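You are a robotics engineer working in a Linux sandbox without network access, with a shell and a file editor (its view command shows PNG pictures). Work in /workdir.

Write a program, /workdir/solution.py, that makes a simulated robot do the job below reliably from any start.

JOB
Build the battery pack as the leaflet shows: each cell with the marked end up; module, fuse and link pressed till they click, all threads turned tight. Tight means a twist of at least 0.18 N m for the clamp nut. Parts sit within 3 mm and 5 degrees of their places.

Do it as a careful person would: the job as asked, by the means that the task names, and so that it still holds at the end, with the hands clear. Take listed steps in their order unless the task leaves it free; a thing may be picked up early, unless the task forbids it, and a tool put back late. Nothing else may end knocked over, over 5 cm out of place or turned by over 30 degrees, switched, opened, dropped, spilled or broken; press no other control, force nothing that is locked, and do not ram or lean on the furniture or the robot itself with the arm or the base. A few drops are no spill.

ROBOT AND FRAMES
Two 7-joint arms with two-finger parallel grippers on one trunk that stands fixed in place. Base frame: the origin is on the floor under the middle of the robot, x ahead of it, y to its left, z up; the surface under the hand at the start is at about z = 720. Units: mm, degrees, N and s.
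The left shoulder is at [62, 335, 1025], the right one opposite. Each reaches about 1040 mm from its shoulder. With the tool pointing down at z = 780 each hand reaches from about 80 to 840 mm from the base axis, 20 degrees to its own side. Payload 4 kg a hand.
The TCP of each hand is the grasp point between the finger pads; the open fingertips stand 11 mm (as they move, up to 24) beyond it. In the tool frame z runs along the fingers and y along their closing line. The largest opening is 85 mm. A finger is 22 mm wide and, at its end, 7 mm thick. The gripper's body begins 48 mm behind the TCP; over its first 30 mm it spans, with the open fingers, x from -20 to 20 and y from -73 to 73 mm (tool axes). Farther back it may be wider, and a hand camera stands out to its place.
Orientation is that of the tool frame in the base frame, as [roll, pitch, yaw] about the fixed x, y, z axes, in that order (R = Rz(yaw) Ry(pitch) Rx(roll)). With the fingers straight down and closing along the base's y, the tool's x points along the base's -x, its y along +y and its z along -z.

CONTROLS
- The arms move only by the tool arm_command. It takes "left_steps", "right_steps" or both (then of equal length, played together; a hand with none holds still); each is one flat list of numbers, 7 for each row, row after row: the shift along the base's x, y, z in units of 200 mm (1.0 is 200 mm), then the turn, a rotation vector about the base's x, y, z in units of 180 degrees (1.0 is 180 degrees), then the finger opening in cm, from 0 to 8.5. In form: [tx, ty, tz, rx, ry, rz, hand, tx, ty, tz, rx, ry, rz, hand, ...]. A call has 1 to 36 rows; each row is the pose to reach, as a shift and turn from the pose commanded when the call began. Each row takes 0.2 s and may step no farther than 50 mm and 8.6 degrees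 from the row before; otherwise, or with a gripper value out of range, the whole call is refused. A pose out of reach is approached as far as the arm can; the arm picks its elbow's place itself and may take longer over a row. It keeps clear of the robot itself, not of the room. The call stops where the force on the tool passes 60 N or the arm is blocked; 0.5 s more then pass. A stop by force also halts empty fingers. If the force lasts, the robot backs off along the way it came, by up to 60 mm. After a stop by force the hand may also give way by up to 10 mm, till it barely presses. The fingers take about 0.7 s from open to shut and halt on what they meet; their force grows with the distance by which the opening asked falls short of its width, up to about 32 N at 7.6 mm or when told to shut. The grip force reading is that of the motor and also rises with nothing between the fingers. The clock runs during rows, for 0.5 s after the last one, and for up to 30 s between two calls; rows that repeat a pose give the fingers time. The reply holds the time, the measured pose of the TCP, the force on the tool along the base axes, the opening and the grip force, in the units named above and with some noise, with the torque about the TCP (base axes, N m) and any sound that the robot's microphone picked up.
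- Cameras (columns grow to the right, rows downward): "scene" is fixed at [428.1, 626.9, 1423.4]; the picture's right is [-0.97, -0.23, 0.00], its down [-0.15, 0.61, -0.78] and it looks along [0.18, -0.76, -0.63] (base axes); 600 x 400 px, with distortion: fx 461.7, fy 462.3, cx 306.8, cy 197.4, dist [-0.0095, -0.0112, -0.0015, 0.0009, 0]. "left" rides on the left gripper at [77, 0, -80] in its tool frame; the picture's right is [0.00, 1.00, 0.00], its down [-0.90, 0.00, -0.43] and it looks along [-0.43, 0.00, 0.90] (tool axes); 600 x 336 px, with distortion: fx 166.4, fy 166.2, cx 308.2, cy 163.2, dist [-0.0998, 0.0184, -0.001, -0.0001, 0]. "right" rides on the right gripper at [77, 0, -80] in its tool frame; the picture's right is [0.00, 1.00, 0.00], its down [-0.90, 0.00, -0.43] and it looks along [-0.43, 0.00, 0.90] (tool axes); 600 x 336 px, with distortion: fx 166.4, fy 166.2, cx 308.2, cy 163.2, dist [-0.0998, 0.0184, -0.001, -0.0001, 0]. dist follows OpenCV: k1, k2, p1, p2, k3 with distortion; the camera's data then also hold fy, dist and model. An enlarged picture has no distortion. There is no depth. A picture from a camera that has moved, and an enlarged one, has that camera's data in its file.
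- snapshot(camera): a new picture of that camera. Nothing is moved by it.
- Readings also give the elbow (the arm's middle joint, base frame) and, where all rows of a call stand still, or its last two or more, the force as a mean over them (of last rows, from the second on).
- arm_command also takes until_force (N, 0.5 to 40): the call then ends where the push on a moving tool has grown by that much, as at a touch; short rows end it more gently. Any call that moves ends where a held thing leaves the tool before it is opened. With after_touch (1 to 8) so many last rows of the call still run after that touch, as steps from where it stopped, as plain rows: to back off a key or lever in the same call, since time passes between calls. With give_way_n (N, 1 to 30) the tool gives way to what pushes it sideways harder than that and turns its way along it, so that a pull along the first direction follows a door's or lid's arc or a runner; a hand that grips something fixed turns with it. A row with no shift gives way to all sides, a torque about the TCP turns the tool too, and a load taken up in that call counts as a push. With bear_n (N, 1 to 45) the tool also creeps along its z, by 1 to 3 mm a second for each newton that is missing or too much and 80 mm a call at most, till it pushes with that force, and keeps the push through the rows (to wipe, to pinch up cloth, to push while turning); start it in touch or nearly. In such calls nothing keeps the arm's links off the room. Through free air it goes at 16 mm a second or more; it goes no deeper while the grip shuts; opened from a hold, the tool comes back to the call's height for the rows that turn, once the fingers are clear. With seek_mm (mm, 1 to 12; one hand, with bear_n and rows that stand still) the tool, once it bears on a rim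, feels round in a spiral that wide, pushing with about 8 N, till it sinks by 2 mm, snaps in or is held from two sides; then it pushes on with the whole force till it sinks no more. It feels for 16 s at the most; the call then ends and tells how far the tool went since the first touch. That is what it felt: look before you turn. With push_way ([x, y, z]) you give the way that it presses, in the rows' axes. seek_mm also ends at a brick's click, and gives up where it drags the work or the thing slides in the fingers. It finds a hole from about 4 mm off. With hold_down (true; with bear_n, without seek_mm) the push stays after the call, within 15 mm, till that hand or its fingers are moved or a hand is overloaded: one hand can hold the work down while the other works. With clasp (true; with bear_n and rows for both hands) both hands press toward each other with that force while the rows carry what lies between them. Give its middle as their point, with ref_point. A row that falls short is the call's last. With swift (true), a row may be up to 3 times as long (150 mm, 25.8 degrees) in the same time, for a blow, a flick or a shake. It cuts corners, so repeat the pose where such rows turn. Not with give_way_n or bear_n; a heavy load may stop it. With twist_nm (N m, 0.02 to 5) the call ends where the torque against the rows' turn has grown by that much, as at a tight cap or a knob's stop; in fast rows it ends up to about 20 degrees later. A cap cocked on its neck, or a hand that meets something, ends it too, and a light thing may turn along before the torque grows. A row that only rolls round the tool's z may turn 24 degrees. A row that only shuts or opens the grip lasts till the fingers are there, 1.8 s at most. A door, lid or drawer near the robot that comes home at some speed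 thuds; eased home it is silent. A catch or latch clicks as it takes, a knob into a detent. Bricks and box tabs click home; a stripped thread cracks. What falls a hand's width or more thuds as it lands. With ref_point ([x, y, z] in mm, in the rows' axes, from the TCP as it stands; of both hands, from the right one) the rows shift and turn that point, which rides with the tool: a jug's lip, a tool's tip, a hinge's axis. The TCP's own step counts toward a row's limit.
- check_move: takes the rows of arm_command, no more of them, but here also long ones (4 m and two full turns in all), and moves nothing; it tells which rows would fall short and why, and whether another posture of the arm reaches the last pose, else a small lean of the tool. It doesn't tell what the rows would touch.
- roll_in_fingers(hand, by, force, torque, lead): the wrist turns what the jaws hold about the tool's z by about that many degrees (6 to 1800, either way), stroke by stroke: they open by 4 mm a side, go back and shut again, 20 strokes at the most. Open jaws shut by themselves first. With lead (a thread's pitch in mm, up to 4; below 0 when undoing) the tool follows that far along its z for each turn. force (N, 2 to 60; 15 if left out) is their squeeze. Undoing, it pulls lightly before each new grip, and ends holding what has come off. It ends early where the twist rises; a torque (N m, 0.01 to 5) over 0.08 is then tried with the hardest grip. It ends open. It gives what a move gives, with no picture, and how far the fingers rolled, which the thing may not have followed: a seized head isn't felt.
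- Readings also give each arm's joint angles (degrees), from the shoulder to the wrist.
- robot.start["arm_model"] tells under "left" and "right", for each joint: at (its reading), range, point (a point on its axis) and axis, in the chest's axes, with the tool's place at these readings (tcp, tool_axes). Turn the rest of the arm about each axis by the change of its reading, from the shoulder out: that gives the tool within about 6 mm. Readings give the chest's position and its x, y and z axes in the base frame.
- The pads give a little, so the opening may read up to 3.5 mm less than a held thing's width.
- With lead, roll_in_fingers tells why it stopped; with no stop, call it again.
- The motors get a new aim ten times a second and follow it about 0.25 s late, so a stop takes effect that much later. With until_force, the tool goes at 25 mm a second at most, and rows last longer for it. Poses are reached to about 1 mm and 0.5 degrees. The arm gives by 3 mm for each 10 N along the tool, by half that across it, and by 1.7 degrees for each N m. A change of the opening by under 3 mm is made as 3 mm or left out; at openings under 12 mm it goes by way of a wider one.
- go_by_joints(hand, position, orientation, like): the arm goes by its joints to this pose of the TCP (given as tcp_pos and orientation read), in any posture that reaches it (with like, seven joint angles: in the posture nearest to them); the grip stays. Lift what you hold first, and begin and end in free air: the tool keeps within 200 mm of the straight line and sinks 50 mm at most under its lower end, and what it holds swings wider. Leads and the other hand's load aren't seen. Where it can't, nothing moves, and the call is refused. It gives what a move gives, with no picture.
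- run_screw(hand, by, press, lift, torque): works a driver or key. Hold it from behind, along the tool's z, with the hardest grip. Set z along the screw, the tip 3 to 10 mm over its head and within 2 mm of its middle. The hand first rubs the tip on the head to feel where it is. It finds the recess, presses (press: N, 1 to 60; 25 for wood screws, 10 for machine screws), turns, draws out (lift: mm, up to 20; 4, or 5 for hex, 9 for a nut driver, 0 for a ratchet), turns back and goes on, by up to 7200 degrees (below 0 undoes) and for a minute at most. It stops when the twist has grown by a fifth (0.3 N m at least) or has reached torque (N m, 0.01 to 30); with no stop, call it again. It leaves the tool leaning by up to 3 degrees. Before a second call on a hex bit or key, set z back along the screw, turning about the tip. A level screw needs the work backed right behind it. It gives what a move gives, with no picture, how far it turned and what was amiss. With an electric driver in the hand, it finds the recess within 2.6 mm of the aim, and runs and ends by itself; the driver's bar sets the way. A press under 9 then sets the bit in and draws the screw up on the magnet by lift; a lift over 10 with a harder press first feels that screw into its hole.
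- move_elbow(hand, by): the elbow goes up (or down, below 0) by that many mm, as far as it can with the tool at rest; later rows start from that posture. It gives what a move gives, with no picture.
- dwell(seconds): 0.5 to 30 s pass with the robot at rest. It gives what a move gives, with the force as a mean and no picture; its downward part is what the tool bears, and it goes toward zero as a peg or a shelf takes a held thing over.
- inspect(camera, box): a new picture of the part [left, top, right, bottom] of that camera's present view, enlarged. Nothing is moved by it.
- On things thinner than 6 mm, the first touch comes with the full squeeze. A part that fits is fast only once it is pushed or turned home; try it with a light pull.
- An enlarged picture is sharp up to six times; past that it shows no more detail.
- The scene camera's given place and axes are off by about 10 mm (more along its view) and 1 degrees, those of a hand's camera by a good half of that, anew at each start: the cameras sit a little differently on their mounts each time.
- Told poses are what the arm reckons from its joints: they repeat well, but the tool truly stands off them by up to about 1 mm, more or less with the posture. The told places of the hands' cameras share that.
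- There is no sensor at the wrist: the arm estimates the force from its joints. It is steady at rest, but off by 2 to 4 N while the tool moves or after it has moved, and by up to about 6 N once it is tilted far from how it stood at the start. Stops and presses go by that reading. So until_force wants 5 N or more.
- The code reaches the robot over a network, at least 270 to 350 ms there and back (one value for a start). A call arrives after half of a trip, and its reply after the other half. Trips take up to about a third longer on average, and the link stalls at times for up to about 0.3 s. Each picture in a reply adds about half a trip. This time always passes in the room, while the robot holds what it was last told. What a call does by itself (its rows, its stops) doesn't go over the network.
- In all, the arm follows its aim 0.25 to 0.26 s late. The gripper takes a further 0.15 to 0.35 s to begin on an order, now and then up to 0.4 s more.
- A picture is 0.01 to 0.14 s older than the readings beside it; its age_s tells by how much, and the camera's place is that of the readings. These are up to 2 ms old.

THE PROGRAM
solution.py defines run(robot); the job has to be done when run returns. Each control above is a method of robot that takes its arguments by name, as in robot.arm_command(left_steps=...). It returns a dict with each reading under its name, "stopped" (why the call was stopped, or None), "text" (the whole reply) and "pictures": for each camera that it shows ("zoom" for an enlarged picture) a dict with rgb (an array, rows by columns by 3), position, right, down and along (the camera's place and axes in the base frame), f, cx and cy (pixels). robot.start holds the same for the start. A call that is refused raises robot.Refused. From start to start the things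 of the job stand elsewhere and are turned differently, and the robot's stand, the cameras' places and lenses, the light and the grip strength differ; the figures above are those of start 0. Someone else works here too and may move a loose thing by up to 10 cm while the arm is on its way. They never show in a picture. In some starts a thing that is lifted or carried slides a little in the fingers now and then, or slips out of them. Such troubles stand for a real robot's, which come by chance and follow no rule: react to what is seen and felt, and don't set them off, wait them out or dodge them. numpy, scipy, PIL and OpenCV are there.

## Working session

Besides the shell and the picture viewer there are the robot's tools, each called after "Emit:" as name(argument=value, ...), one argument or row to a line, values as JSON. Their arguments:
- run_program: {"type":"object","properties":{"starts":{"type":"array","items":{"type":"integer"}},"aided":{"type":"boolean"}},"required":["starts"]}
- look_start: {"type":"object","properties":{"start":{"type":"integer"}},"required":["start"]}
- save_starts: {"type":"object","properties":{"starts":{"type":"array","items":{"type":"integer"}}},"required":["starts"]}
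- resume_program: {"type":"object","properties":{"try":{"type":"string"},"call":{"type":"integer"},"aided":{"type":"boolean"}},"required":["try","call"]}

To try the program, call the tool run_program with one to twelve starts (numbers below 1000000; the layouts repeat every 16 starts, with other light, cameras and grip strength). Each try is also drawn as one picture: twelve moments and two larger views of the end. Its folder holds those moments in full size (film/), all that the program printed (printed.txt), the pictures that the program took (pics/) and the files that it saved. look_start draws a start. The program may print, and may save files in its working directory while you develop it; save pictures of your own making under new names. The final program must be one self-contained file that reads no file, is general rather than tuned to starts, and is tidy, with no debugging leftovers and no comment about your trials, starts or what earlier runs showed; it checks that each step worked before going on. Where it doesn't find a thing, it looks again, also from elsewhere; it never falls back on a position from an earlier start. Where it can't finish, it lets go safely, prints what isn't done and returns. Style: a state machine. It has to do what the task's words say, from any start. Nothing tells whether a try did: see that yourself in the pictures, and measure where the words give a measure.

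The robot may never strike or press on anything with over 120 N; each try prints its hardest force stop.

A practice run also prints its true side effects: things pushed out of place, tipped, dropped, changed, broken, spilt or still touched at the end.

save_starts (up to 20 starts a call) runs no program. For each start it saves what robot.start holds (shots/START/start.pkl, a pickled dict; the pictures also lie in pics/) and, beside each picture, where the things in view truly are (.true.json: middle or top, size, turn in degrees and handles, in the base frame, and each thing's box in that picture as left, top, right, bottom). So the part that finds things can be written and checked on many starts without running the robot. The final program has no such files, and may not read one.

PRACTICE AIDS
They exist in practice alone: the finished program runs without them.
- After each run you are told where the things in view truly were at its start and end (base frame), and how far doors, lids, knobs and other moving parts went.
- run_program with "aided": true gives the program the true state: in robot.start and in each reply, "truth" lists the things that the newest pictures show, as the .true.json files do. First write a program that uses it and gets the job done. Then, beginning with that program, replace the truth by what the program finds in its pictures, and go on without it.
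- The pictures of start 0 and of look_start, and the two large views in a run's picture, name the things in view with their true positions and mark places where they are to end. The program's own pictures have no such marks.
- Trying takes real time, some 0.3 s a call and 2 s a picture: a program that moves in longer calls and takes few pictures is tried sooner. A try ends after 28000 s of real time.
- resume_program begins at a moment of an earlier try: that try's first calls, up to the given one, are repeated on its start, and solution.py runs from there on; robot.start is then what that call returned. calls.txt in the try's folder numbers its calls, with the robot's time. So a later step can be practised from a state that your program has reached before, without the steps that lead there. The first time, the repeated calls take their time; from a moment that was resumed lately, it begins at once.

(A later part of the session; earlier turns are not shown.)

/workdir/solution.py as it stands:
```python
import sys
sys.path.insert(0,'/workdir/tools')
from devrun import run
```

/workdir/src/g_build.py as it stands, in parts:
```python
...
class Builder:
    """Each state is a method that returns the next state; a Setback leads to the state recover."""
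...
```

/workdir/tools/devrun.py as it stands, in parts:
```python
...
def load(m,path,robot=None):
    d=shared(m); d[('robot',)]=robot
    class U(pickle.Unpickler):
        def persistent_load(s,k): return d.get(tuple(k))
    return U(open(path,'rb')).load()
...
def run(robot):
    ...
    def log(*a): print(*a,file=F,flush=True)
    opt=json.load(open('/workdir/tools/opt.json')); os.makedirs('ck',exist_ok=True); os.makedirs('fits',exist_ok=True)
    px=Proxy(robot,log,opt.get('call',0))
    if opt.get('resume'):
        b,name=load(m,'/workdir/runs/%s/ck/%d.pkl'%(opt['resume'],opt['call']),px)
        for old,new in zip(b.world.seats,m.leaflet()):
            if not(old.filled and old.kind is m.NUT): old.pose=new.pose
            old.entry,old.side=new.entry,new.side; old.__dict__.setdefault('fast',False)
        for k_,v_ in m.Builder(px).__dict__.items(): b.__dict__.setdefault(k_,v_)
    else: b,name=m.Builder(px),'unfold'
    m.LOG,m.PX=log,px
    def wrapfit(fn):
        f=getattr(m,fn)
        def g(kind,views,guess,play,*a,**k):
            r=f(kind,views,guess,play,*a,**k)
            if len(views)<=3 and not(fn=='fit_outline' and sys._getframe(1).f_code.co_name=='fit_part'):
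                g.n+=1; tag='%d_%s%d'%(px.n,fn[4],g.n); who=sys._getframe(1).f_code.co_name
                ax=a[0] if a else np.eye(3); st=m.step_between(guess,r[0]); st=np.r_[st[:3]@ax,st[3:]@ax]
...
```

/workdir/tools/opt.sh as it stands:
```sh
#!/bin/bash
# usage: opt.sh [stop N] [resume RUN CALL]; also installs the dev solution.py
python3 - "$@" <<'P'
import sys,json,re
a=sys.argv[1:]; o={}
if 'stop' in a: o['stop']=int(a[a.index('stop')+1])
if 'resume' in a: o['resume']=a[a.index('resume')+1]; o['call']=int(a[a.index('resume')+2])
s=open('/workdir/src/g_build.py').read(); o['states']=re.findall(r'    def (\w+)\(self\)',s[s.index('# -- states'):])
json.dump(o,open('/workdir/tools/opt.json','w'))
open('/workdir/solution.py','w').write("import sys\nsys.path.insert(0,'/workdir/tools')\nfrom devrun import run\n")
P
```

```bash
cd /workdir; cat src/c_vision.py src/c_zbench.py
```

```text
# ---------------------------------------------------------------- finding things in pictures

def likeness(kind, views, turn, places, most=400):
    """How well the part, so turned, fits the views at each of these places: about 1 at best."""
    points, normals, codes = kind.spots
    points, normals, halo, halo_normals = (apply(turn, each) for each in (points, normals, *kind.halo))
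    chosen = sample(np.flatnonzero((points[:, 2] > kind.buried) & (normals[:, 2] > -0.9)), most)
    points, normals, codes = points[chosen], normals[chosen], codes[chosen]
    halo, halo_normals = sample(halo, most // 2), sample(halo_normals, most // 2)
    groups = 1.0 * (codes[:, None] == np.unique(codes))
    credit, seen = np.zeros((2, len(places), groups.shape[1]))
    spill, around = np.zeros((2, len(places)))
    for view in views:
        shown = view.shows(places, margin=np.ptp(points, axis=0).max() / 2)
        toward = unit(view.pose[:3, 3] - places[shown])
        colours = view.colour_at(view.project(places[shown, None] + points))
        weights = np.maximum(toward @ normals.T - 0.15, 0) * (colours != HIDDEN)
        credit[shown] += (weights * ((colours == codes) - 0.5 * (colours == COLOUR_CODE["mat"]))) @ groups
        seen[shown] += weights @ groups
        colours = view.colour_at(view.project(places[shown, None] + halo))
        weights = (np.abs(toward @ halo_normals.T) < 0.5) & (colours != HIDDEN)
        spill[shown] += (weights & (colours == COLOUR_CODE[kind.colour])).sum(axis=1)
        around[shown] += weights.sum(axis=1)
    shares = np.sqrt(seen)
    return dot(shares, credit / (seen + 0.5)) / (shares.sum(axis=1) + 0.1) - 0.8 * spill / (around + 1)


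def likeness_at(kind, views, pose):
    return likeness(kind, views, shifted(pose, -pose[:3, 3]), pose[None, :3, 3])[0]


def coloured_places(colour, views, places, margin):
    """Those places near which the colour shows in a fair share of the views."""
    votes, voters = np.zeros((2, len(places)))
    offsets = grid([-margin, 0, margin], [-margin, 0, margin], [0])
    for view in views:
        shown = np.flatnonzero(view.shows(places))
        colours = view.colour_at(view.project(places[shown, None] + offsets))
        votes[shown] += (colours == COLOUR_CODE[colour]).any(axis=1)
        voters[shown] += (colours != HIDDEN).all(axis=1)
    return places[votes > 0.45 * voters]


def search(kind, views, area, rests, most=1):
    """The likeliest poses, well apart, with their likeness. A rest is a height with the turns to try there."""
    found = []
    for height, turns in rests:
        places = coloured_places(kind.colour, views, np.c_[area, np.full(len(area), height)], 0.42 * kind.size[0])
        rough = sample(places, 20000 // len(turns))
        if len(places):
            scores = np.array([likeness(kind, views, turn, rough, 50) for turn in turns])
            leads = np.argsort(-scores, axis=None)[:15 + 6 * most]
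            for which in np.unique(leads // len(rough)):
                near = cKDTree(rough[leads[leads // len(rough) == which] % len(rough)]).query(places)[0] < 14
                found += [(score, shifted(turns[which], place))
                          for score, place in zip(likeness(kind, views, turns[which], places[near]), places[near])]
    best = []
    for score, pose in sorted(found, key=lambda entry: -entry[0]):
        if len(best) < most and all(norm(pose[:2, 3] - other[:2, 3]) > 17 for _, other in best):
            best.append((score, pose))
    return best


def outline_points(kind, solid, pose, view):
    """Points where a vivid colour ends on the outline of one solid of a part.

    Returns the points, the directions out of that colour in the picture, and the colour's codes.
    """
    pixels = view.project(apply(pose, solid.corners))
    starts = cv2.convexHull(pixels.astype(np.float32), returnPoints=False).ravel()
    ends = np.roll(starts, -1)
    sides = pixels[ends] - pixels[starts]
    lengths = np.r_[0, np.cumsum(norm(solid.corners[ends] - solid.corners[starts], axis=1))]
    along = spaced(0.4, lengths[-1] - 0.4, max(lengths[-1] / 160, 1.2))
    side = np.searchsorted(lengths, along) - 1
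    share = ((along - lengths[side]) / np.diff(lengths)[side])[:, None]
    points = solid.corners[starts[side]] * (1 - share) + solid.corners[ends[side]] * share
    outward = unit(sides[side, ::-1] * [1, -1])
    outward *= np.sign(dot(outward, pixels[starts[side]] - pixels.mean(axis=0)))[:, None]
    camera = inv(pose) @ view.pose
    eye, aside = camera[:3, 3], 0.4 * outward @ camera[:3, :2].T
    inner, outer = kind.colours_along(eye, np.vstack([points - aside, points + aside]) - eye).reshape(2, -1)
    keep = (inner == COLOUR_CODE[solid.colour]) & (outer != inner)
    if COLOUR_CODE[solid.colour] not in VIVID:
        inner, outward, keep = outer, -outward, keep & np.isin(outer, VIVID)
    return apply(pose, points[keep]), outward[keep], inner[keep]


def outlines(kind, views, pose):
    """Each view that has any of the part's outline, with the points, directions and colours of that."""
    found = []
    for view in views:
        pieces = [outline_points(kind, solid, pose, view) for solid in kind.solids if solid.colour]
        found.append((view, *map(np.concatenate, zip(*pieces))))
    return [outline for outline in found if len(outline[1])]


def find_edges(view, points, outward, codes, reach):
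    """Where its colour ends, within reach of each outline point.

    Returns the points that could be seen, the normals of the planes from the camera through their
    edges, and which of them had an edge.
    """
    scale = view.f / norm(points.mean(axis=0) - view.pose[:3, 3])
    band = int(np.clip(round(scale), 2, 5))
    offsets = np.arange(-int(reach * scale) - 2 * band, int(reach * scale) + 2 * band + 1)
    centres = view.project(points)
    colours = view.colour_at(centres[:, None] + offsets[:, None] * outward[:, None])
    sums = [np.cumsum(mask, axis=1) for mask in (colours == codes[:, None], colours == HIDDEN)]
    inner, middle, outer = sums[0][:, :-2 * band], sums[0][:, band:-band], sums[0][:, 2 * band:]
    fall = (2 * middle - inner - outer) / band * (sums[1][:, 2 * band:] == sums[1][:, :-2 * band])
    cuts = offsets[band:-band] + 0.5
    best = np.argmax(fall - 0.3 * np.abs(cuts) / cuts[-1], axis=1)
    edges = centres + cuts[best, None] * outward
    profile = view.rgb_at(edges[:, None] + np.linspace(-2.5, 2.5, 11)[:, None] * outward[:, None])
    contrast = profile[:, :1] - profile[:, -1:]
    inside = np.clip(dot(profile - profile[:, -1:], contrast) / (dot(contrast, contrast) + 1), 0, 1)
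    edges += (inside.sum(axis=1) / 2 - 2.75)[:, None] * outward
    planes = unit(np.c_[outward, -dot(outward, edges - view.centre) / view.f] @ view.pose[:3, :3].T)
    found = fall.max(axis=1) > 0.7
    seen = found | (view.colour_at(centres) != HIDDEN)
    return points[seen], planes[seen], found[seen]


def snap_outline(kind, views, guess, spread):
    """Of many poses spread round the guess, the one with most of its outline near an edge of its colour."""
    pose, best = guess, np.zeros(6)
    for narrowing, band in ((1.0, 1.3), (0.35, 0.9), (0.12, 0.6)):
        tries = np.vstack([best, best + narrowing * np.random.default_rng(0).normal(size=(1200, 6))])
        steps, found = (tries - best) @ spread, outlines(kind, views, pose)
        every = 1 + sum(len(outline[1]) for outline in found) // 300
        hits = [np.zeros((len(steps), 1))]
        for view, *outline in found:
            points, outward, codes = (each[::every] for each in outline)
            pixels = view.project(points + steps[:, None, :3] + np.cross(np.radians(steps[:, None, 3:]), points - pose[:3, 3]))
            across = outward * max(band * view.f / norm(pose[:3, 3] - view.pose[:3, 3]), 1.5)
            inner, outer = view.colour_at(pixels - across), view.colour_at(pixels + across)
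            hits.append((inner == codes) & (outer != codes) & (outer != HIDDEN))
        winner = np.argmax(np.hstack(hits).mean(axis=1) - 0.012 * dot(tries, tries))
        pose, best = stepped(pose, steps[winner]), tries[winner]
    return pose


def fit_outline(kind, views, guess, play, axes=np.eye(3), reach=2.0):
    """Moves the part till its outlines lie on the edges in the views.

    play tells how far the guess may be off, along and about the given axes. Returns the pose and the
    share of the visible outline that lies on an edge.
    """
    spread = np.kron(np.eye(2), axes.T) * np.array(play, float)[:, None]
    pose, prior, share = snap_outline(kind, views, guess, spread), inv(spread).T, 0.0
    for reach in np.maximum(reach * np.array([1, 1, 0.6, 0.35, 0.2]), 1.2):
        rows = [np.zeros((0, 8))]
        for view, *outline in outlines(kind, views, pose):
            points, planes, found = find_edges(view, *outline, reach)
            levers = np.radians(np.cross(points - pose[:3, 3], planes))
            rows.append(np.c_[planes, levers, dot(planes, view.pose[:3, 3] - points), found])
        rows = np.vstack(rows)
        slopes, gaps = rows[rows[:, 7] > 0, :6], rows[rows[:, 7] > 0, 6]
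        if len(gaps) < 8:
            return pose, 0.0
        step, moved = np.zeros(6), step_between(guess, pose)
        for width in reach * np.array([0.8, 0.4, 0.25]):
            weights = np.sqrt(160 * len(views) / max(len(gaps), 60) / (1 + ((gaps - slopes @ step) / width) ** 2))
            step = np.linalg.lstsq(np.vstack([slopes * weights[:, None], prior]),
                                   np.r_[gaps * weights, -prior @ moved], rcond=None)[0]
        pose, share = stepped(pose, step), np.sum(np.abs(gaps - slopes @ step) < 0.8) / len(rows)
    return pose, share


def pin_contrast(kind, views, pose):
    """How clearly a part's pins stand out from what lies beside them: 0 to 1."""
    contrasts = [np.zeros(1)]
    for view, pin in itertools.product(views, kind.solids[1:] if kind.pins else []):
        aside = np.ptp(pin.outline[:, 1]) / 2 + 1.8
        points = grid([0], pin.outline[:, 1].mean() + [-aside, 0, aside], spaced(pin.bottom + 2.5, pin.top - 2, 1))
        eye = apply(inv(pose), view.pose[:3, 3])
        hidden = kind.solids[0].entry(eye, points - eye) < 1
        pixels = view.project(apply(pose, points))
        seen = ~(hidden | (view.colour_at(pixels) == HIDDEN)).reshape(3, -1).any(axis=0)
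        left, middle, right = view.rgb_at(pixels.reshape(3, -1, 2))
        contrasts.append(np.sqrt(np.maximum(dot(middle - left, middle - right), 0))[seen])
    return min(np.concatenate(contrasts).mean() / 60, 1)


def fit_part(kind, views, guess, play, reach=2.0):
    """Fits a lying part and finds which way round it lies. Returns its pose, likeness and share of outline."""
    pose, share = fit_outline(kind, views, guess, play, reach=reach)
    if len(kind.lookalikes) > 1:
        pose = max((pose @ turn for turn in kind.lookalikes),
                   key=lambda pose: likeness_at(kind, views, pose) + pin_contrast(kind, views, pose))
    return pose, likeness_at(kind, views, pose), share


# ---------------------------------------------------------------- the cradle's label

LABEL_CORNERS = grid([-14, 14], [-104, 104], [0, 22])
MARKS = [(slot % 2 == 1, pose) for slot, y in enumerate(SLOT_Y)
         for pose in (frame(0, y, 0), frame(8.1, y, 13.8, pitch=-90))]
MARK_CORNERS = np.vstack([apply(pose, grid([-6, 6], [-12, 12], [0])) for _, pose in MARKS])
ROW_BOX = np.array([[(8.5, -116, 0), (36, 116, 70)]])


def readable_marks(camera, tool, boxes):
    """How much of the label shows past the boxes from this tool pose in the cradle's frame: 0 to 8."""
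    eye = tool @ camera.on_tool
    local = apply(inv(eye), MARK_CORNERS)
    clear = (np.all(np.abs(local[:, :2]) < (1.2, 0.85) * local[:, 2:], axis=1)
             & ~crosses(boxes, camera.on_tool[:3, 3], apply(inv(tool), MARK_CORNERS))
             & ~crosses(ROW_BOX, eye[:3, 3], MARK_CORNERS))
    facing = [angle(eye[:3, 3] - pose[:3, 3], pose[:3, 2]) < 60 for _, pose in MARKS]
    return (clear.reshape(-1, 4).all(axis=1) & facing).reshape(-1, 2).any(axis=1).sum()


def read_marks(view, cradle):
    """The middles of the label's plus and minus marks: in the cradle's frame and in the picture."""
    fine, room = 0.25, 26
    across, along = np.meshgrid(*[np.arange(-half - room, half + room + 1) * fine for half in (28, 46)], indexing="ij")
    u, v = np.abs(across[room:-room, room:-room]), np.abs(along[room:-room, room:-room])
    minus = (v < 4) & (u < 1) | (v > 10.7) | (u > 6.2)
    patch = np.stack([across, along, 0 * along], -1)
    found = []
    for plus, mark in MARKS:
        pose = cradle @ mark
        pixels, sight = view.project(apply(pose, patch)), view.pose[:3, 3] - pose[:3, 3]
        if angle(sight, pose[:3, 2]) > 68 or np.any(view.colour_at(pixels[room:-room:8, room:-room:8]) == HIDDEN):
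            continue
        shape = (minus | plus & (v < 1) & (u < 4.3)).astype(np.float32)
        shape = cv2.GaussianBlur(shape, (0, 0), 0.8 * norm(sight) / view.f / fine)
        match = cv2.matchTemplate(view.rgb_at(pixels).min(axis=2), shape, cv2.TM_CCOEFF_NORMED)
        _, score, _, (column, row) = cv2.minMaxLoc(match)
        if score > 0.6 and 0 < column < 2 * room and 0 < row < 2 * room:
            shift = [at - room + (low - high) / (2 * (low - 2 * top + high) - 1e-9) for at, (low, top, high) in
                     ((row, match[row - 1:row + 2, column]), (column, match[row, column - 1:column + 2]))]
            found.append(np.r_[mark[:3, 3], view.project(apply(pose, np.r_[shift, 0] * fine))])
    return np.reshape(found, (-1, 5))


def sight_label(view, near):
    """Looks for the label round this pose. Returns the cradle's rough pose and the marks, or None."""
    area = near[:2, 3] + grid(spaced(-21, 21, 3), spaced(-21, 21, 3))
    turns = [frame(yaw=heading(near) + turn) for turn in spaced(-6, 6, 2)]
    found = [pose for score, pose in search(CRADLE, [view], area, [(near[2, 3], turns)]) if score > 0.35]
    found += [snap_outline(CRADLE, [view], pose, np.diag([3, 4, 0, 0, 0, 1.5])) for pose in found]
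    marks, pose = max(((read_marks(view, pose), pose) for pose in [near] + found), key=lambda pair: len(pair[0]))
    if len(marks) < 3:
        return None
    pose = fit_label([(view, marks)], pose)[0]
    marks = read_marks(view, pose)
    return (pose, marks) if len(marks) >= 4 and np.ptp(marks[:, 1]) > 70 else None


def fit_label(sightings, guess, camera=None, rise=1.0):
    """The cradle's pose from marks in views, and how far they miss; with a camera, that is calibrated too."""
    def misses(x):
        if camera:
            camera.correction = stepped(np.eye(4), x[4:])
        pose = frame(*x[:3], yaw=x[3])
        return np.concatenate([(view.project(apply(pose, marks[:, :3])) - marks[:, 3:]).ravel()
                               * norm(view.pose[:3, 3] - x[:3]) / view.f for view, marks in sightings])

    def residuals(x):
        return np.r_[misses(x) / 0.5, (x[2] - guess[2, 3]) / rise, x[4:] / np.repeat([8.0, 0.8], 3)[:len(x) - 4]]

    start = np.r_[guess[:3, 3], heading(guess), np.zeros(6 if camera else 0)]
    x = least_squares(residuals, start, loss="soft_l1").x
    return frame(*x[:3], yaw=x[3]), np.median(np.abs(misses(x)))



# ---------------------------------------------------------------- the bench and what lies on it

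@dataclass(eq=False)
class Part:
    kind: Kind
    pose: np.ndarray

    @property
    def points(self):
        return apply(self.pose, self.kind.points)


def count_colours(views, points, *groups):
    """For each group of colours, in how many views each point shows one of them."""
    colours = np.array([np.where(view.shows(points), view.colour_at(view.project(points)), HIDDEN) for view in views])
    return [np.isin(colours, [COLOUR_CODE[name] for name in group]).sum(axis=0) for group in groups]


class Bench:
    """The blue mat, the boards that stand behind it, and the wooden things on and beside it."""

    def __init__(self, views):
        xs, ys = spaced(380, 920, 4), spaced(-760, 680, 4)
        floor = grid(xs, ys, [TABLE])
        blue, other = count_colours(views, floor, ["mat"], ["pale", "green"])
        mask = cv2.morphologyEx((blue > other).reshape(len(xs), -1).astype(np.uint8), cv2.MORPH_OPEN, np.ones((3, 3)))
        _, patches, sizes, _ = cv2.connectedComponentsWithStats(mask)
        self.mat = floor[(sizes[patches.ravel(), cv2.CC_STAT_AREA] > 250) & (mask.ravel() > 0)]
        if len(self.mat) < 1500:
            raise Setback("the mat was not seen")
        middle, sides, turn = cv2.minAreaRect(self.mat[:, :2].astype(np.float32))
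        self.pose = frame(*middle, TABLE, yaw=(turn + 45) % 90 - 45)
        self.half = np.sort(sides) / 2 + 2
        boards = grid([self.half[0] + 18], spaced(-700, 700, 8), spaced(0, 280, 8))
        boards[:, 0] += np.minimum(0.3 * boards[:, 2], 32)
        self.boards, self.wood = apply(self.pose, boards), self.wooden_things(views)

    def area(self, gap, front, back, left, right):
        """Points all over the mat and these margins round it."""
        across, along = self.half
        points = grid(spaced(-across - front, across + back, gap), spaced(-along - right, along + left, gap), [0])
        return apply(self.pose, points)[:, :2]

    def wooden_things(self, views):
        """Fills the room that looks wooden from all sides; only beside the mat is any of it tall."""
        columns, layers = self.area(2.5, 20, 10, 20, 170), []
        beside = apply(inv(self.pose), np.c_[columns, np.zeros(len(columns))])[:, 1] < -self.half[1] - 10
        for height in (4, 12.5, 19, 29, 42, 56, 70, 85, 100):
            points = np.c_[columns, np.full(len(columns), TABLE + height)]
            wood, blue, other = count_colours(views, points, ["wood"], ["mat"],
                                              ["green", "pale", "red", "yellow", "orange"])
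            solid = (wood > 1 + 4 * blue + np.where(beside, 3, 0.7) * other) & (beside | (height < 35))
            columns, beside = columns[solid], beside[solid]
            layers.append(points[solid])
        return np.vstack(layers)

    def carve(self, view):
        """Drops the supposed wood through which a close view sees something blue."""
        self.wood = self.wood[count_colours([view], self.wood, ["mat", "blue"])[0] == 0]


def resting_play(kind):
    """How far a lying part may be from where the search has it; only some parts are found leaning."""
    leans = any(pitch % 90 for pitch, _ in kind.rests)
    return [6, 6, 3, 8, 8, 8] if leans else [6, 6, 0.1, 0.05, 0.05, 8 if kind.period else 0.05]


def find_loose(kind, views, bench, known, most):
    """Up to so many parts of a kind that are none of the known ones, the likeliest first."""
    area = bench.area(5 if kind.long else 3, 15, -25 if kind.long else 5, 15, 0 if kind.colour == "green" else 130)
    taken = [part.points[:, :2] for part in known if part.kind in (CRADLE, kind)]
    area = area[cKDTree(np.vstack(taken)).query(area)[0] > 6]
    rests = [(TABLE + height, kind.turns(pitch)) for pitch, height in kind.rests]
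    fits = []
    for _, guess in search(kind, views, area, rests, most + 4):
        pose, score, share = fit_part(kind, views, guess, resting_play(kind), reach=12 if kind.long else 5)
        if score > 0.28 and share > 0.1:
            oddness = abs(pose[2, 2] ** 2 - np.cos(np.radians(kind.rests[0][0])) ** 2)
            fits.append((score + share - 0.2 * oddness, pose))
    found = []
    for score, pose in sorted(fits, key=lambda fit: -fit[0]):
        if all(norm(pose[:2, 3] - other.pose[:2, 3]) > 17 for _, other in found):
            found.append((score, Part(kind, pose)))
    return found
```

```bash
cd /workdir; cat src/d_hand.py src/e_plan.py
```

```text
# ---------------------------------------------------------------- one arm with its gripper and camera

UPPER_ARM, FOREARM, WRIST_TO_TCP = 420.8, 314.4, 309.5
LONGEST_REACH = 727.0
ELBOW_SWINGS = np.arange(0.0, 61.0, 10.0)
ROW_SHIFT, ROW_TURN, MOST_ROWS = 45.0, 8.0, 36


def swing_and_twist(pose):
    """The tool's tilt from straight down as a rotation vector, and its turn about its own axis."""
    tilt = unit(np.cross(-UP, pose[:3, 2])) * angle(-UP, pose[:3, 2])
    upright = stepped(pose, np.r_[0, 0, 0, -tilt])
    return tilt, heading(upright) + 180


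class Hand:
    def __init__(self, robot, name):
        self.robot, self.name = robot, name
        self.side = 1 if name == "left" else -1
        self.shoulder = np.array([62.0, 335.0 * self.side, 1025.0])
        self.reply = robot.start
        self.aim = self.pose
        self.opening = min(self.width, 85.0)
        self.camera = Camera(robot.start["pictures"][name], self.pose)
        self.label_height = None        # of the cradle's label as this arm reckons it, once it is calibrated

    def reading(self, key):
        return self.reply[f"{self.name}_{key}"]

    @property
    def pose(self):
        return frame(*self.reading("tcp_pos"), *self.reading("orientation"))

    @property
    def width(self):
        return self.reading("width")

    # -- what the arm can reach

    def wrist_joints(self, poses):
        """Reach, and joints 5 to 7 for each swing of the elbow, at each of these tool poses."""
        along, closing = poses[:, None, :3, 2], poses[:, None, :3, 1]
        arm = poses[:, None, :3, 3] - WRIST_TO_TCP * along - self.shoulder
        reach = norm(arm, axis=-1, keepdims=True)
        way, length = arm / reach, np.clip(reach, 150, UPPER_ARM + FOREARM - 1)
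        outward = self.side * unit(np.cross(UP, way))
        swings = np.radians(ELBOW_SWINGS)[:, None]
        aside = np.cos(swings) * self.side * np.cross(way, outward) + np.sin(swings) * outward
        ahead = (length ** 2 + UPPER_ARM ** 2 - FOREARM ** 2) / (2 * length)
        elbow = ahead * way + np.sqrt(UPPER_ARM ** 2 - ahead ** 2) * aside
        forearm = unit(length * way - elbow)
        hinge = unit(np.cross(forearm, along))
        return (reach[:, 0, 0], angle_about(forearm, unit(np.cross(elbow, forearm)), hinge),
                angle(forearm, along), self.side * angle_about(along, hinge, -closing))

    def strain(self, poses, unwound=False):
        """How awkward each pose is for the arm: 0 is easy, 1 is near a limit, over 4 out of reach."""
        reach, fifth, sixth, seventh = self.wrist_joints(np.asarray(poses))
        if unwound:
            seventh = np.unwrap(seventh, period=360, axis=0)
            seventh += 360 * np.round((self.reading("joint angles")[6] - seventh[0]) / 360)
        wrist = (excess(np.abs(fifth), 80, 40) + excess(-sixth, -40, 12) + excess(sixth, 100, 7)
                 + excess(np.abs(seventh), 140, 15) + (ELBOW_SWINGS / 80) ** 2)
        stretch = excess(reach, 560, 250) + excess(reach, 690, 30) + excess(reach, 722, 3) + excess(-reach, -330, 35)
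        return wrist.min(axis=1) + stretch + excess(-self.side * np.asarray(poses)[:, 1, 3], 90, 130)

    def within_reach(self, pose, most=LONGEST_REACH - 10):
        """The pose, drawn toward the shoulder at its height as far as the reach demands."""
        arm = pose[:3, 3] - WRIST_TO_TCP * pose[:3, 2] - self.shoulder
        over = norm(arm[:2]) - np.sqrt(max(most ** 2 - arm[2] ** 2, 1))
        return shifted(pose, -max(over, 0) * unit(arm * [1, 1, 0]))

    def can_follow(self, poses):
        every = int(np.ceil(len(poses) / MOST_ROWS))
        reply = self.robot.check_move(**self.rows(poses[::-every][::-1]))
        return "fall short" not in reply["text"]

    # -- moving

    def rows(self, poses):
        rows, last = [], np.zeros(3)
        for pose in poses:
            shift, turn = np.split(step_between(self.aim, pose), 2)
            last = min(turn, turn - 360 * unit(turn), key=lambda turn: norm(turn - last))
            rows += [*shift / 200, *last / 180, self.opening / 10]
        return {f"{self.name}_steps": [float(value) for value in rows]}

    def follow(self, poses, **options):
        """Plays the poses as rows. Returns why the arm stopped, or None."""
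        for first in range(0, len(poses), MOST_ROWS):
            part = poses[first:first + MOST_ROWS]
            self.reply = self.robot.arm_command(**self.rows(part), **options)
            self.aim = part[-1]
            if self.reply["stopped"] or "bear_n" in options or norm(self.pose[:3, 3] - self.aim[:3, 3]) > 4:
                self.aim = self.pose
            if self.reply["stopped"]:
                return self.reply["stopped"]
        return None

    def use(self, control, **arguments):
        self.reply = getattr(self.robot, control)(hand=self.name, **arguments)
        self.aim = self.pose

    @staticmethod
    def line(start, goal, shift=ROW_SHIFT):
        step = step_between(start, goal)
        count = max(1, int(np.ceil(max(norm(step[:3]) / shift, norm(step[3:]) / ROW_TURN))))
        return [stepped(start, step * (row + 1) / count) for row in range(count)]

    def move(self, goal, shift=ROW_SHIFT):
        """A straight move through free air."""
        stopped = self.follow(self.line(self.aim, goal, shift))
        if stopped:
            raise Setback(f"the {self.name} arm was held up: {stopped}")

    def lift(self, height):
        self.move(self.within_reach(shifted(self.aim, UP * height), LONGEST_REACH), 8)

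    def feel(self, goal, force=8, shift=4.5):
        """A slow straight move that ends at a touch. Tells whether there was one."""
        return bool(self.follow(self.line(self.aim, goal, shift), until_force=force))

    def bear(self, force, seconds, **options):
        """Pushes straight down with this force."""
        return self.follow([self.aim] * round(seconds * 5), bear_n=force, push_way=[0, 0, -1], **options)

    def set_opening(self, opening):
        self.opening = float(np.clip(opening, 0, 85))
        self.follow([self.aim])

    def routes(self, goal, floor, load):
        """Paths to the goal on which gripper and load cross above the floor, the easiest first."""
        points = np.vstack([box_corners(gripper_boxes(max(self.opening, self.width))), load])
        tilt, twist = swing_and_twist(self.aim)
        last_tilt, last_twist = swing_and_twist(goal)
        turn = (last_twist - twist + 180) % 360 - 180
        step, found = goal[:3, 3] - self.aim[:3, 3], []
        for turn in (turn, turn - np.copysign(360, turn)):
            count = int(np.ceil(max(norm(step) / 40, np.hypot(turn, norm(last_tilt - tilt)) / 7.5, 1)))
            path = [self.aim]
            for share in np.linspace(0, 1, count + 1):
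                pose = pointing(self.aim[:3, 3] + share * step, twist + share * turn)
                pose = stepped(pose, np.r_[0, 0, 0, tilt + share * (last_tilt - tilt)])
                pose = shifted(pose, UP * max(floor - apply(pose, points)[:, 2].min(), 0))
                path += self.line(path[-1], self.within_reach(pose, LONGEST_REACH), 30 if share == 0 else ROW_SHIFT)
            path += self.line(path[-1], goal, 20)
            found.append((self.strain(path, unwound=True).max() + count / 30, path[1:]))
        return [path for _, path in sorted(found, key=lambda route: route[0])]

    def travel(self, goal, floor, load=NO_LOAD):
        """Goes up, across and down to the goal."""
        for path in self.routes(goal, floor, load):
            if self.can_follow(path):
                stopped = self.follow(path + [goal] * 2)
                if stopped:
                    raise Setback(f"the {self.name} arm was held up: {stopped}")
                return
        raise Setback(f"the {self.name} arm has no way to {goal[:3, 3].round()}")

    # -- looking

    def viewpoint(self, target, yaw, lean, height, aside=10.0):
        """Tool pose at this height from which the target lies that many degrees off the camera's axis."""
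        pose = pointing((0, 0, height), yaw, lean)
        eye = pose @ self.camera.on_tool
        sight = (eye @ frame(roll=aside))[:3, 2]
        spot = eye[:3, 3] + sight * (target[2] - eye[2, 3]) / sight[2]
        return self.within_reach(shifted(pose, target - spot))

    def look(self, points=None):
        """An enlarged picture that takes in these points, or all that the fingers leave free."""
        box = [100, 0, 500, 225] if points is None else self.camera.box_round(self.pose, points)
        picture = self.robot.inspect(camera=self.name, box=[float(edge) for edge in box])["pictures"]["zoom"]
        return View(picture, self.camera, self.width)



# ---------------------------------------------------------------- where the parts go and how they can be held

@dataclass(eq=False)
class Seat:
    name: str
    kind: Kind
    pose: np.ndarray        # in the cradle's frame
    entry: float            # the part first meets the pack this far above its seat
    side: int = 0           # of the hand that has to fill it, if it matters
    filled: bool = False
    fast: bool = False      # whether its part has been pressed home or turned tight


def leaflet():
    """The seats in the leaflet's order; those of the nuts are where their threads begin."""
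    cells = [Seat(f"cell {8 - slot} ({'plus' if slot % 2 else 'minus'} up)", CELL,
                  frame(ROW_X, SLOT_Y[slot], 32.3, pitch=0 if slot % 2 else 180), 24)
             for slot in (7, 5, 3, 1, 6, 4, 2, 0)]
    return cells + [Seat("clamp", CLAMP, frame(ROW_X, 0, 68.2), 13.3),
                    Seat("contact strip", STRIP, frame(ROW_X, 0, 71), 9.6),
                    Seat("right nut", NUT, frame(ROW_X, POSTS[0], 85.7), 3.2, side=-1),
                    Seat("left nut", NUT, frame(ROW_X, POSTS[1], 85.7), 3.2, side=1),
                    Seat("guard module", MODULE, frame(-25, 60, 9.3), 7),
                    Seat("fuse", FUSE, frame(-25, -12, 22), 11),
                    Seat("link", LINK, frame(-25, -75, 21.3), 10)]


@dataclass(eq=False)
class Grip:
    tool: np.ndarray        # in the part's frame
    width: float
    cost: float
    lean: float


def grips(width, lowest, depth, yaws, leans, cost=0.0, side=np.eye(4)):
    """Grips from above whose pads reach down to the lowest point and overlap the part by the depth."""
    pad = grid(spaced(-11, 11, 1), [0], tip_length(width) - spaced(0, 37, 1))
    found = []
    for yaw, lean in itertools.product(yaws, leans):
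        points = apply(pointing((0, 0, 0), yaw, lean), pad)
        floor = points[:, 2].min()
        middle = points[points[:, 2] < floor + depth].mean(axis=0)
        tool = pointing(np.subtract(lowest, [middle[0], middle[1], floor]), yaw, lean)
        found.append(Grip(side @ tool, width, cost + (lean / 60) ** 2, lean))
    return found


SPOT = Kind("spot to press on", [], period=0)
LEANS = (0, -15, 15, -30, 30, -45, 45)
LYING = frame(pitch=-90)
GRIPS = {
    CELL: [grip for end in (frame(), frame(pitch=180)) for grip in (
        grips(18.4, (0, 0, 8.5), 24, [0], LEANS, side=end) + grips(18.4, (0, 0, 16.5), 16, [0], LEANS, 0.8, end)
        + grips(18.4, (19, 0, -6.5), 16, [0, 180], [0], 2, end @ LYING))],
    CLAMP: [grip for y in (0, -25, 25, -50, 50, -75, 75) for grip in grips(26.5, (0, y, -10.5), 10.5, [90], LEANS, (y / 55) ** 2)],
    STRIP: grips(15, (0, 0, 1.2), 10, [0], LEANS) + grips(20, (0, 0, 1.2), 10, [90], LEANS, 0.3),
    NUT: grips(25, (0, 0, -6), 11, [0], LEANS),
    MODULE: [grip for x in (0, -4, 4) for grip in grips(24, (x, -4, 1), 8, [0, 180], LEANS, abs(x) / 4)]
    + grips(17, (0, -4, 1), 8, [90, 270], LEANS, 0.3),
    FUSE: grips(29, (1.5, 0, -2.6), 7, [0, 180], (0, -20, 20, -35, 35, -45, 45, -55, 55, -62, 62), side=LYING),
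    LINK: grips(22, (1.5, 0, -4), 10, [0, 180], (0, -20, 20, -35, 35, -45, 45, -55, 55, -62, 62), side=LYING),
    CRADLE: grips(32, (-25, -12, 2.5), 10, [0], (0, 15, 30, 45)),
    SPOT: grips(0, (0, 0, 0), 1, [0], (0, -15, 15, -30, 30)),
}

TOO_COSTLY = 7.0
PICK_STROKE, RELEASE_STROKE = 9.0, 6.0
HOVER = 60.0


@dataclass
class Hold:
    """A hand holding a part that stands at a pose."""
    hand: Hand
    grip: Grip
    pose: np.ndarray
    cost: float

    @property
    def tool(self):
        return self.pose @ self.grip.tool


@dataclass
class Move:
    """A part's way from where it lies to a seat, or else to a free spot on the mat."""
    part: Part
    pick: Hold
    place: Hold
    cost: float
    seat: Seat = None
    meeting: tuple = None       # the holds of the giving and the taking hand in a handover


def cheapest(options):
    return min((option for option in options if option), key=lambda option: option.cost, default=None)


class Planner:
    """Chooses hands and grips for one kind of part among the given obstacles."""

    def __init__(self, hands, kind, obstacles):
        self.hands, self.kind, self.obstacles = hands, kind, obstacles
        self.tree = cKDTree(obstacles[:, :2])

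    def crowding(self, tool, width, stroke):
        """A penalty for the little room that the gripper has here and on its way down."""
        boxes = gripper_boxes(width + stroke, stroke)
        corners = apply(tool, box_corners(boxes))
        if corners[:, 2].min() < TABLE + 1:
            return np.inf
        near = self.obstacles[np.all((self.obstacles > corners.min(axis=0) - 6) & (self.obstacles < corners.max(axis=0) + 6), axis=1)]
        near, room = apply(inv(tool), near), 6.0
        for lift in (0, 12, 28, 55):
            points = near - lift * tool[2, :3]
            room = min(room, box_distance(boxes, points[np.all(np.abs(points - (25, 0, -140)) < (85, 82, 175), axis=1)]))
            if room < 0.8:
                return np.inf
        return excess(-room, -6, 3.3)

    def hold(self, hand, grip, poses, stroke, lift=HOVER):
        """The easiest of these poses at which the hand can have the part in this grip, or None."""
        tools = poses @ grip.tool
        upward = tools.copy()
        upward[:, 2, 3] += lift
        costs = (np.maximum(hand.strain(tools), hand.strain(upward))
                 + excess(angle(tools[:, :3, 2], -UP), 58, 4) + (tools[:, 2, 1] / 0.45) ** 2)
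        best = Hold(hand, grip, None, TOO_COSTLY)
        for which in np.argsort(costs):
            if costs[which] < best.cost - 0.05:
                cost = costs[which] + self.crowding(tools[which], grip.width, stroke)
                best = min(best, Hold(hand, grip, poses[which], cost), key=lambda hold: hold.cost)
        return best if best.pose is not None else None

    def holds(self, pose, stroke, like=None, lift=HOVER):
        """The ways to hold the part at a pose, the easiest first; like limits them to some hands and grips."""
        pairs = [(hold.hand, hold.grip) for hold in like] if like is not None else itertools.product(self.hands, GRIPS[self.kind])
        found = [self.hold(hand, grip, pose @ self.kind.spins, stroke, lift) for hand, grip in pairs]
        return sorted(filter(None, found), key=lambda hold: hold.cost + hold.grip.cost)

    def places(self, pose, side):
        """The ways to hold the part in its seat; a nut has to be turned by the upright tool of its side."""
        if self.kind is NUT:
            return [hold for hold in self.holds(pose, PICK_STROKE, lift=14) if hold.grip.lean == 0 and hold.hand.side == side]
        return self.holds(pose, RELEASE_STROKE)

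    @staticmethod
    def direct(part, picks, places):
        return cheapest(Move(part, pick, place, pick.cost + place.cost + pick.grip.cost) for pick in picks for place in places
                        if pick.hand is place.hand and pick.grip is place.grip)

    def handed_over(self, part, picks, places):
        """One hand picks a cell up and the other takes it by the free end."""
        pairs = [Move(part, pick, place, 3 + pick.cost + pick.grip.cost + place.cost + place.grip.cost)
                 for pick in picks for place in places
                 if pick.hand is not place.hand and pick.grip.tool[2, 3] * place.grip.tool[2, 3] < 0]
        for move in sorted(pairs, key=lambda move: move.cost)[:12]:
            move.meeting = meet(move.pick, move.place)
            if move.meeting:
                return move
        return None

    def free_poses(self, bench, pitch, height, most=10):
        """Poses on the mat with room all round, within easy reach."""
        spots = bench.area(15, -25, -70, -25, -25)
        poses = [frame(*spot, TABLE + height, pitch=pitch, yaw=yaw) for spot in spots for yaw in (0, -25, 25)[:1 + 2 * self.kind.long]]
        spine = grid([0], spaced(-112, 112, 8) if self.kind.long else [0], [0])
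        room = np.array([self.tree.query(apply(pose, spine)[:, :2])[0].min() for pose in poses])
        inside = np.array([np.all(np.abs(apply(inv(bench.pose) @ pose, spine)[:, :2]) < bench.half - 10) for pose in poses])
        merit = np.minimum(room, 55) - 0.05 * np.array([norm(pose[:2, 3] - (560, 0)) for pose in poses])
        chosen = []
        for which in np.argsort(-merit):
            if inside[which] and room[which] > 24 and all(norm(poses[which][:2, 3] - other[:2, 3]) > 50 for other in chosen):
                chosen.append(poses[which])
        yaws = [0] if self.kind.long or not self.kind.period else range(0, 360, 30)
        return [stepped(pose, [0, 0, 0, 0, 0, yaw]) for pose in chosen[:most] for yaw in yaws]

    def staged(self, part, picks, stages, places=None):
        """Puts the part down at that stage from which it gets to its seat most easily."""
        moves = []
        for stage in stages:
            onward = self.direct(part, self.holds(stage, PICK_STROKE, places[:6]), places) if places else None
            move = (onward or not places) and self.direct(part, picks, self.holds(stage, PICK_STROKE, picks[:6]))
            if move:
                move.cost += 2 + (onward.cost if onward else 0)
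                moves.append(move)
        return cheapest(moves)


def meet(pick, place):
    """Where in the air two hands can both hold a cell, or None."""
    giver_above = np.sign(pick.grip.tool[2, 3]) * pick.hand.side
    found = []
    for x, tilt, yaw in itertools.product((440, 500), (-30, -15, 0, 15, 30), (-20, 0, 20)):
        poses = frame(x, 0, 930, roll=tilt - 90 * giver_above, yaw=yaw) @ CELL.spins
        pair = []
        for hold in (pick, place):
            tools = poses @ hold.grip.tool
            lowest = (tools @ np.c_[box_corners(gripper_boxes(30)), np.ones(128)].T)[:, 2].min(axis=1)
            costs = hold.hand.strain(tools) + excess(-lowest, -860, 10) + excess(tools[:, 2, 2], -0.3, 0.4)
            pair.append(Hold(hold.hand, hold.grip, poses[np.argmin(costs)], costs.min()))
        found.append(pair)
    for giver, taker in sorted(found, key=lambda pair: pair[0].cost + pair[1].cost):
        boxes = gripper_boxes(20 + PICK_STROKE, PICK_STROKE)
        skin = np.vstack([grid(*[spaced(low, high, 8) for low, high in box.T]) for box in boxes])
        if giver.cost + taker.cost < 3 and box_distance(boxes, apply(inv(giver.tool) @ taker.tool, skin)) > 6:
            return giver, taker
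    return None
```

```bash
cd /workdir; cat src/f_world.py; cat tools/lg.sh; ls runs tools
```

```text
# ---------------------------------------------------------------- what is known, and what to move next

class World:
    def __init__(self, hands):
        self.hands, self.seats, self.loose = hands, leaflet(), []
        self.bench = self.cradle = None

    def pose_of(self, seat):
        return self.cradle.pose @ seat.pose

    def nut_of(self, hand):
        return next(seat for seat in self.seats if seat.side == hand.side)

    def built(self):
        return [self.cradle] + [Part(seat.kind, self.pose_of(seat)) for seat in self.seats if seat.filled]

    def obstacles(self, *without):
        parts = [part for part in self.built() + self.loose if part not in without]
        return np.vstack([self.bench.boards, self.bench.wood] + [part.points for part in parts])

    def take_stock(self, views):
        """Finds the fixed things and as many loose parts of each kind as there are empty seats."""
        self.bench, self.loose = Bench(views), []
        wanted = [seat.kind for seat in self.seats if not seat.filled]
        for kind in dict.fromkeys(wanted):
            found = find_loose(kind, views, self.bench, self.built(), wanted.count(kind))
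            self.loose += [part for _, part in found[:wanted.count(kind)]]

    def lying_on(self, part):
        """The loose parts that would be lifted with this one."""
        def over(other):
            points = apply(inv(part.pose), other.points)
            return sum(np.sum(solid.depth(points - drop * part.pose[2, :3]) > 1.5) for drop in range(4, 30, 4)
                       for solid in part.kind.solids[:2])

        return [other for other in self.loose if other is not part and other.pose[2, 3] > part.pose[2, 3] - 3 and over(other) > 3]

    def rest_for(self, kind, pose):
        """The usual rest of this kind that is nearest to the pose."""
        rests = [rest for rest in kind.rests if rest[0] % 90 == 0]
        return min(rests, key=lambda rest: (abs(rest[0] - angle(pose[:3, 2], UP)) // 20, rest[1]))

    def move_aside(self, part, keep_free):
        """A move that takes a part to a free spot, clear of the given points."""
        planner = Planner(self.hands, part.kind, self.obstacles(part))
        picks = planner.holds(part.pose, PICK_STROKE)
        spots = Planner(self.hands, part.kind, np.vstack([planner.obstacles, keep_free]))
        return planner.staged(part, picks, spots.free_poses(self.bench, *self.rest_for(part.kind, part.pose)))

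    def next_move(self, seat):
        """The move that fills the seat or, if there is none, one that leads to it."""
        goal, kind = self.pose_of(seat), seat.kind
        parts = [part for part in self.loose if part.kind is kind]
        if not parts:
            raise Setback(f"no loose {kind.name} is to be seen")
        free = [part for part in parts if not self.lying_on(part)]
        planners = {part: Planner(self.hands, kind, self.obstacles(part)) for part in free}
        picks = {part: planners[part].holds(part.pose, PICK_STROKE) for part in free}
        places = Planner(self.hands, kind, self.obstacles(*parts[:len(parts) == 1])).places(goal, seat.side)
        move = cheapest(Planner.direct(part, picks[part], places) for part in free)
        if kind is CELL and not move:
            turned = [part for part in free if part.pose[:3, 2] @ goal[:3, 2] < 0.5]
            same = len(free) - len(turned)
            move = not same and cheapest(planners[part].handed_over(part, picks[part], places) for part in turned)
        if move:
            move.seat = seat
        if not move or move.cost > 6 and not move.meeting:
            rest = self.rest_for(kind, goal)
            easiest = sorted((part for part in free if picks[part] and (kind is not CELL or part.pose[:3, 2] @ goal[:3, 2] > -0.5)),
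                             key=lambda part: picks[part][0].cost)
            move = cheapest([move] + [planners[part].staged(part, picks[part], planners[part].free_poses(self.bench, *rest), places)
                                      for part in easiest[:1] if places])
        return move or self.clearing_move(parts, goal)

    def cradle_move(self):
        """A move that brings both posts under an upright hand, or clears its way; None if they are."""
        def strain(pose):
            return max(hand.strain(pose @ shifted(self.nut_of(hand).pose, UP * 14) @ NUT.spins @ GRIPS[NUT][0].tool).min()
                       for hand in self.hands)

        def gap(points, pose):
            return box_distance(np.array([[(-43, -120, -PLATE), (47, 120, 200)]]), apply(inv(pose), points))

        now = self.cradle.pose
        if strain(now) < 1.0:
            return None
        options = []
        for shift in grid(spaced(-110, 0, 10), spaced(-60, 60, 10), [0]):
            way = [shifted(now, shift * share) for share in (0.3, 0.6, 1)]
            if strain(way[-1]) < strain(now) - 0.3 and min(gap(self.bench.wood, pose) for pose in way) > 8:
                blockers = [part for part in self.loose if min(gap(part.points, pose) for pose in way) < 8
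                            or gap(part.points, way[-1]) < min(32, gap(part.points, now))]
                options.append((2 * strain(way[-1]) + norm(shift) / 50 + 0.7 * len(blockers), way, blockers))
        for _, way, blockers in sorted(options, key=lambda option: option[0])[:6]:
            if blockers:
                move = self.move_aside(blockers[0], np.vstack([apply(pose, CRADLE.points) for pose in way]))
            else:
                around = np.vstack([self.obstacles(self.cradle), apply(now, CRADLE.solids[-3].corners)])
                planner = Planner(self.hands, CRADLE, around)
                move = planner.direct(self.cradle, planner.holds(now, PICK_STROKE),
                                      Planner(self.hands, CRADLE, self.bench.wood).holds(way[-1], PICK_STROKE))
            if move:
                return move
        return None

    def fingertip_hold(self, hands, point):
        """How one of these hands can set its shut fingertips on this point of the pack."""
        obstacles = self.obstacles()
        spot = self.cradle.pose @ frame(*point)
        holds = Planner(hands, SPOT, obstacles[obstacles[:, 2] > spot[2, 3] + 2]).holds(spot, 0)
        if not holds:
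            raise Setback("no way was found to press on the pack")
        return holds[0]

    def clearing_move(self, parts, goal):
        """A move that takes away what lies on or next to one of these parts."""
        for part in parts:
            tree = cKDTree(part.points[:, :2])
            gaps = {other: tree.query(other.points[:, :2])[0].min() for other in self.loose if other is not part}
            for other in self.lying_on(part) or sorted((other for other in gaps if gaps[other] < 35), key=gaps.get):
                move = self.move_aside(other, np.vstack([part.points, other.points]))
                if move:
                    return move
        raise Setback(f"no way was found to hold the {parts[0].kind.name}")
#!/bin/bash
# lg.sh RUNGLOB FROMCALL [TOCALL]: compact log
f=$(ls -d /workdir/runs/$1*/log.txt | head -1)
python3 - $f ${2:-0} ${3:-99999} <<'P'
import sys,re
n=0
for l in open(sys.argv[1]):
    k=re.search(r'#(\d+)',l)
    if k: n=int(k.group(1))
    if int(sys.argv[2])<=n<=int(sys.argv[3]):
        l=re.sub(r'(left|right) joints allow a turn about the tool.s z of: \[.*?\]( \|)?','',l.rstrip()); l=re.sub(r' +',' ',l).replace('[ ','[').replace(' ]',']').replace("'",'').replace('the force on the tool changed by as much as was asked','TOUCH').replace('until_force: ','uf'); l=re.sub(r'; the commanded pose[^|]*','',l); l=re.sub(r'stopped in row (\d+) \(\w+ hand\)',r'STOP\1',l)
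        print(l[:330])
P
runs:
002_start0
003_start0
004_start0
005_start13
006_start0
007_start14
008_start0
009_start0
010_start0
011_start4
011_start5
011_start6
012_start0
012_start102
012_start119
012_start136
012_start153
012_start17
012_start171
012_start189
012_start34
012_start51
012_start68
012_start85
013_start189
013_start202
013_start223
013_start51
015_start3
016_start2
016_start3
016_start6
017_start2
017_start3
017_start6
018_start2
018_start3
019_start3

tools:
__pycache__
cal.pkl
dev.py
devrun.py
exp2.py
exp_base.py
geo.py
lg.sh
meas.py
mont.py
opt.json
opt.sh
pal.npy
showfit.py
t_cal.py
t_close.py
t_dims.py
t_find.py
t_plan.py
t_world.py
world.pkl
x0_right.npy
```

```bash
cd /workdir; python3 - <<'P'
s=open('tools/devrun.py').read()
s=s.replace("        for k_,v_ in m.Builder(px).__dict__.items(): b.__dict__.setdefault(k_,v_)\n",
"""        st=px.start; px.start=pickle.load(open('/workdir/shots/3/start.pkl','rb')); fresh=m.Builder(px); px.start=st
        for o_,n_ in [(b,fresh),(b.world,fresh.world)]+list(zip(b.hands,fresh.hands)):
            for k_,v_ in n_.__dict__.items(): o_.__dict__.setdefault(k_,v_)
""")
open('tools/devrun.py','w').write(s)
P
tools/opt.sh resume 018_start3 317; cat tools/opt.json; ls runs/018_start3/ck | tr '\n' ' '
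```

```text
{"resume": "018_start3", "call": 317, "states": ["unfold", "survey", "choose", "examine", "fetch", "hand_over", "set_down", "draw_cradle", "insert", "screw_on", "tighten", "press", "release", "press_home", "recover", "finish"]}103.pkl 116.pkl 125.pkl 138.pkl 145.pkl 157.pkl 164.pkl 175.pkl 185.pkl 196.pkl 203.pkl 219.pkl 231.pkl 240.pkl 256.pkl 268.pkl 274.pkl 281.pkl 292.pkl 299.pkl 306.pkl 317.pkl 323.pkl 329.pkl 336.pkl 347.pkl 353.pkl 360.pkl 363.pkl 76.pkl 83.pkl 94.pkl 
```

Emit:
resume_program(
  try="018_start3",
  call=317,
  aided=true,
)

```text
start 3: the program ran to its end; ended at 834 s after 36 calls; force stops 0; side effects: none; picture: runs/020_start3/film.png
truly, at the start (base frame, mm): pack cradle middle [667.0, -118.0, 765.0], turned -94.0 degrees; pack cell middle [515.0, 192.0, 752.0], turned 98.0 degrees; pack cell middle [720.0, 234.0, 752.0], turned 165.0 degrees; pack cell middle [615.0, 173.0, 758.0], turned -90.0 degrees; pack cell middle [665.0, 173.0, 758.0], turned -90.0 degrees; pack cell middle [560.0, 204.0, 752.0], turned -67.0 degrees; pack cell middle [665.0, 127.0, 758.0], turned -90.0 degrees; pack cell middle [599.0, 39.0, 752.0], turned 169.0 degrees; pack cell middle [729.0, 66.0, 752.0], turned -22.0 degrees; cell clamp middle [585.0, -100.0, 726.0], turned -90.0 degrees; contact strip middle [514.0, -54.0, 738.0], turned 77.0 degrees; clamp nut middle [538.0, -366.0, 727.0], turned 120.0 degrees; clamp nut middle [732.0, -376.0, 727.0], turned 13.0 degrees; guard module middle [517.0, -296.0, 729.0], turned -166.0 degrees; pack fuse middle [580.0, -298.0, 724.0], turned 38.0 degrees; arming link middle [716.0, -488.0, 726.0], turned 43.0 degrees
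truly, at the end (base frame, mm): pack cradle middle [668.0, -118.0, 765.0], turned -94.0 degrees; pack cell middle [686.0, -155.0, 764.0], turned 112.0 degrees; pack cell middle [682.0, -203.0, 764.0], turned -6.0 degrees; pack cell middle [684.0, -179.0, 764.0], turned -151.0 degrees; pack cell middle [689.0, -107.0, 764.0], turned -108.0 degrees; pack cell middle [691.0, -83.0, 764.0], turned 20.0 degrees; pack cell middle [693.0, -59.0, 764.0], turned -48.0 degrees; pack cell middle [694.0, -35.0, 764.0], turned 176.0 degrees; pack cell middle [687.0, -131.0, 764.0], turned -57.0 degrees; cell clamp middle [688.0, -119.0, 793.0], turned -94.0 degrees; contact strip middle [688.0, -118.0, 806.0], turned -94.0 degrees; clamp nut middle [681.0, -226.0, 811.0], turned -90.0 degrees; clamp nut middle [732.0, -376.0, 727.0], turned 13.0 degrees; guard module middle [517.0, -296.0, 729.0], turned -166.0 degrees; pack fuse middle [580.0, -298.0, 724.0], turned 38.0 degrees; arming link middle [716.0, -488.0, 726.0], turned 43.0 degrees
Setback in choose: no way was found to hold the nut
```

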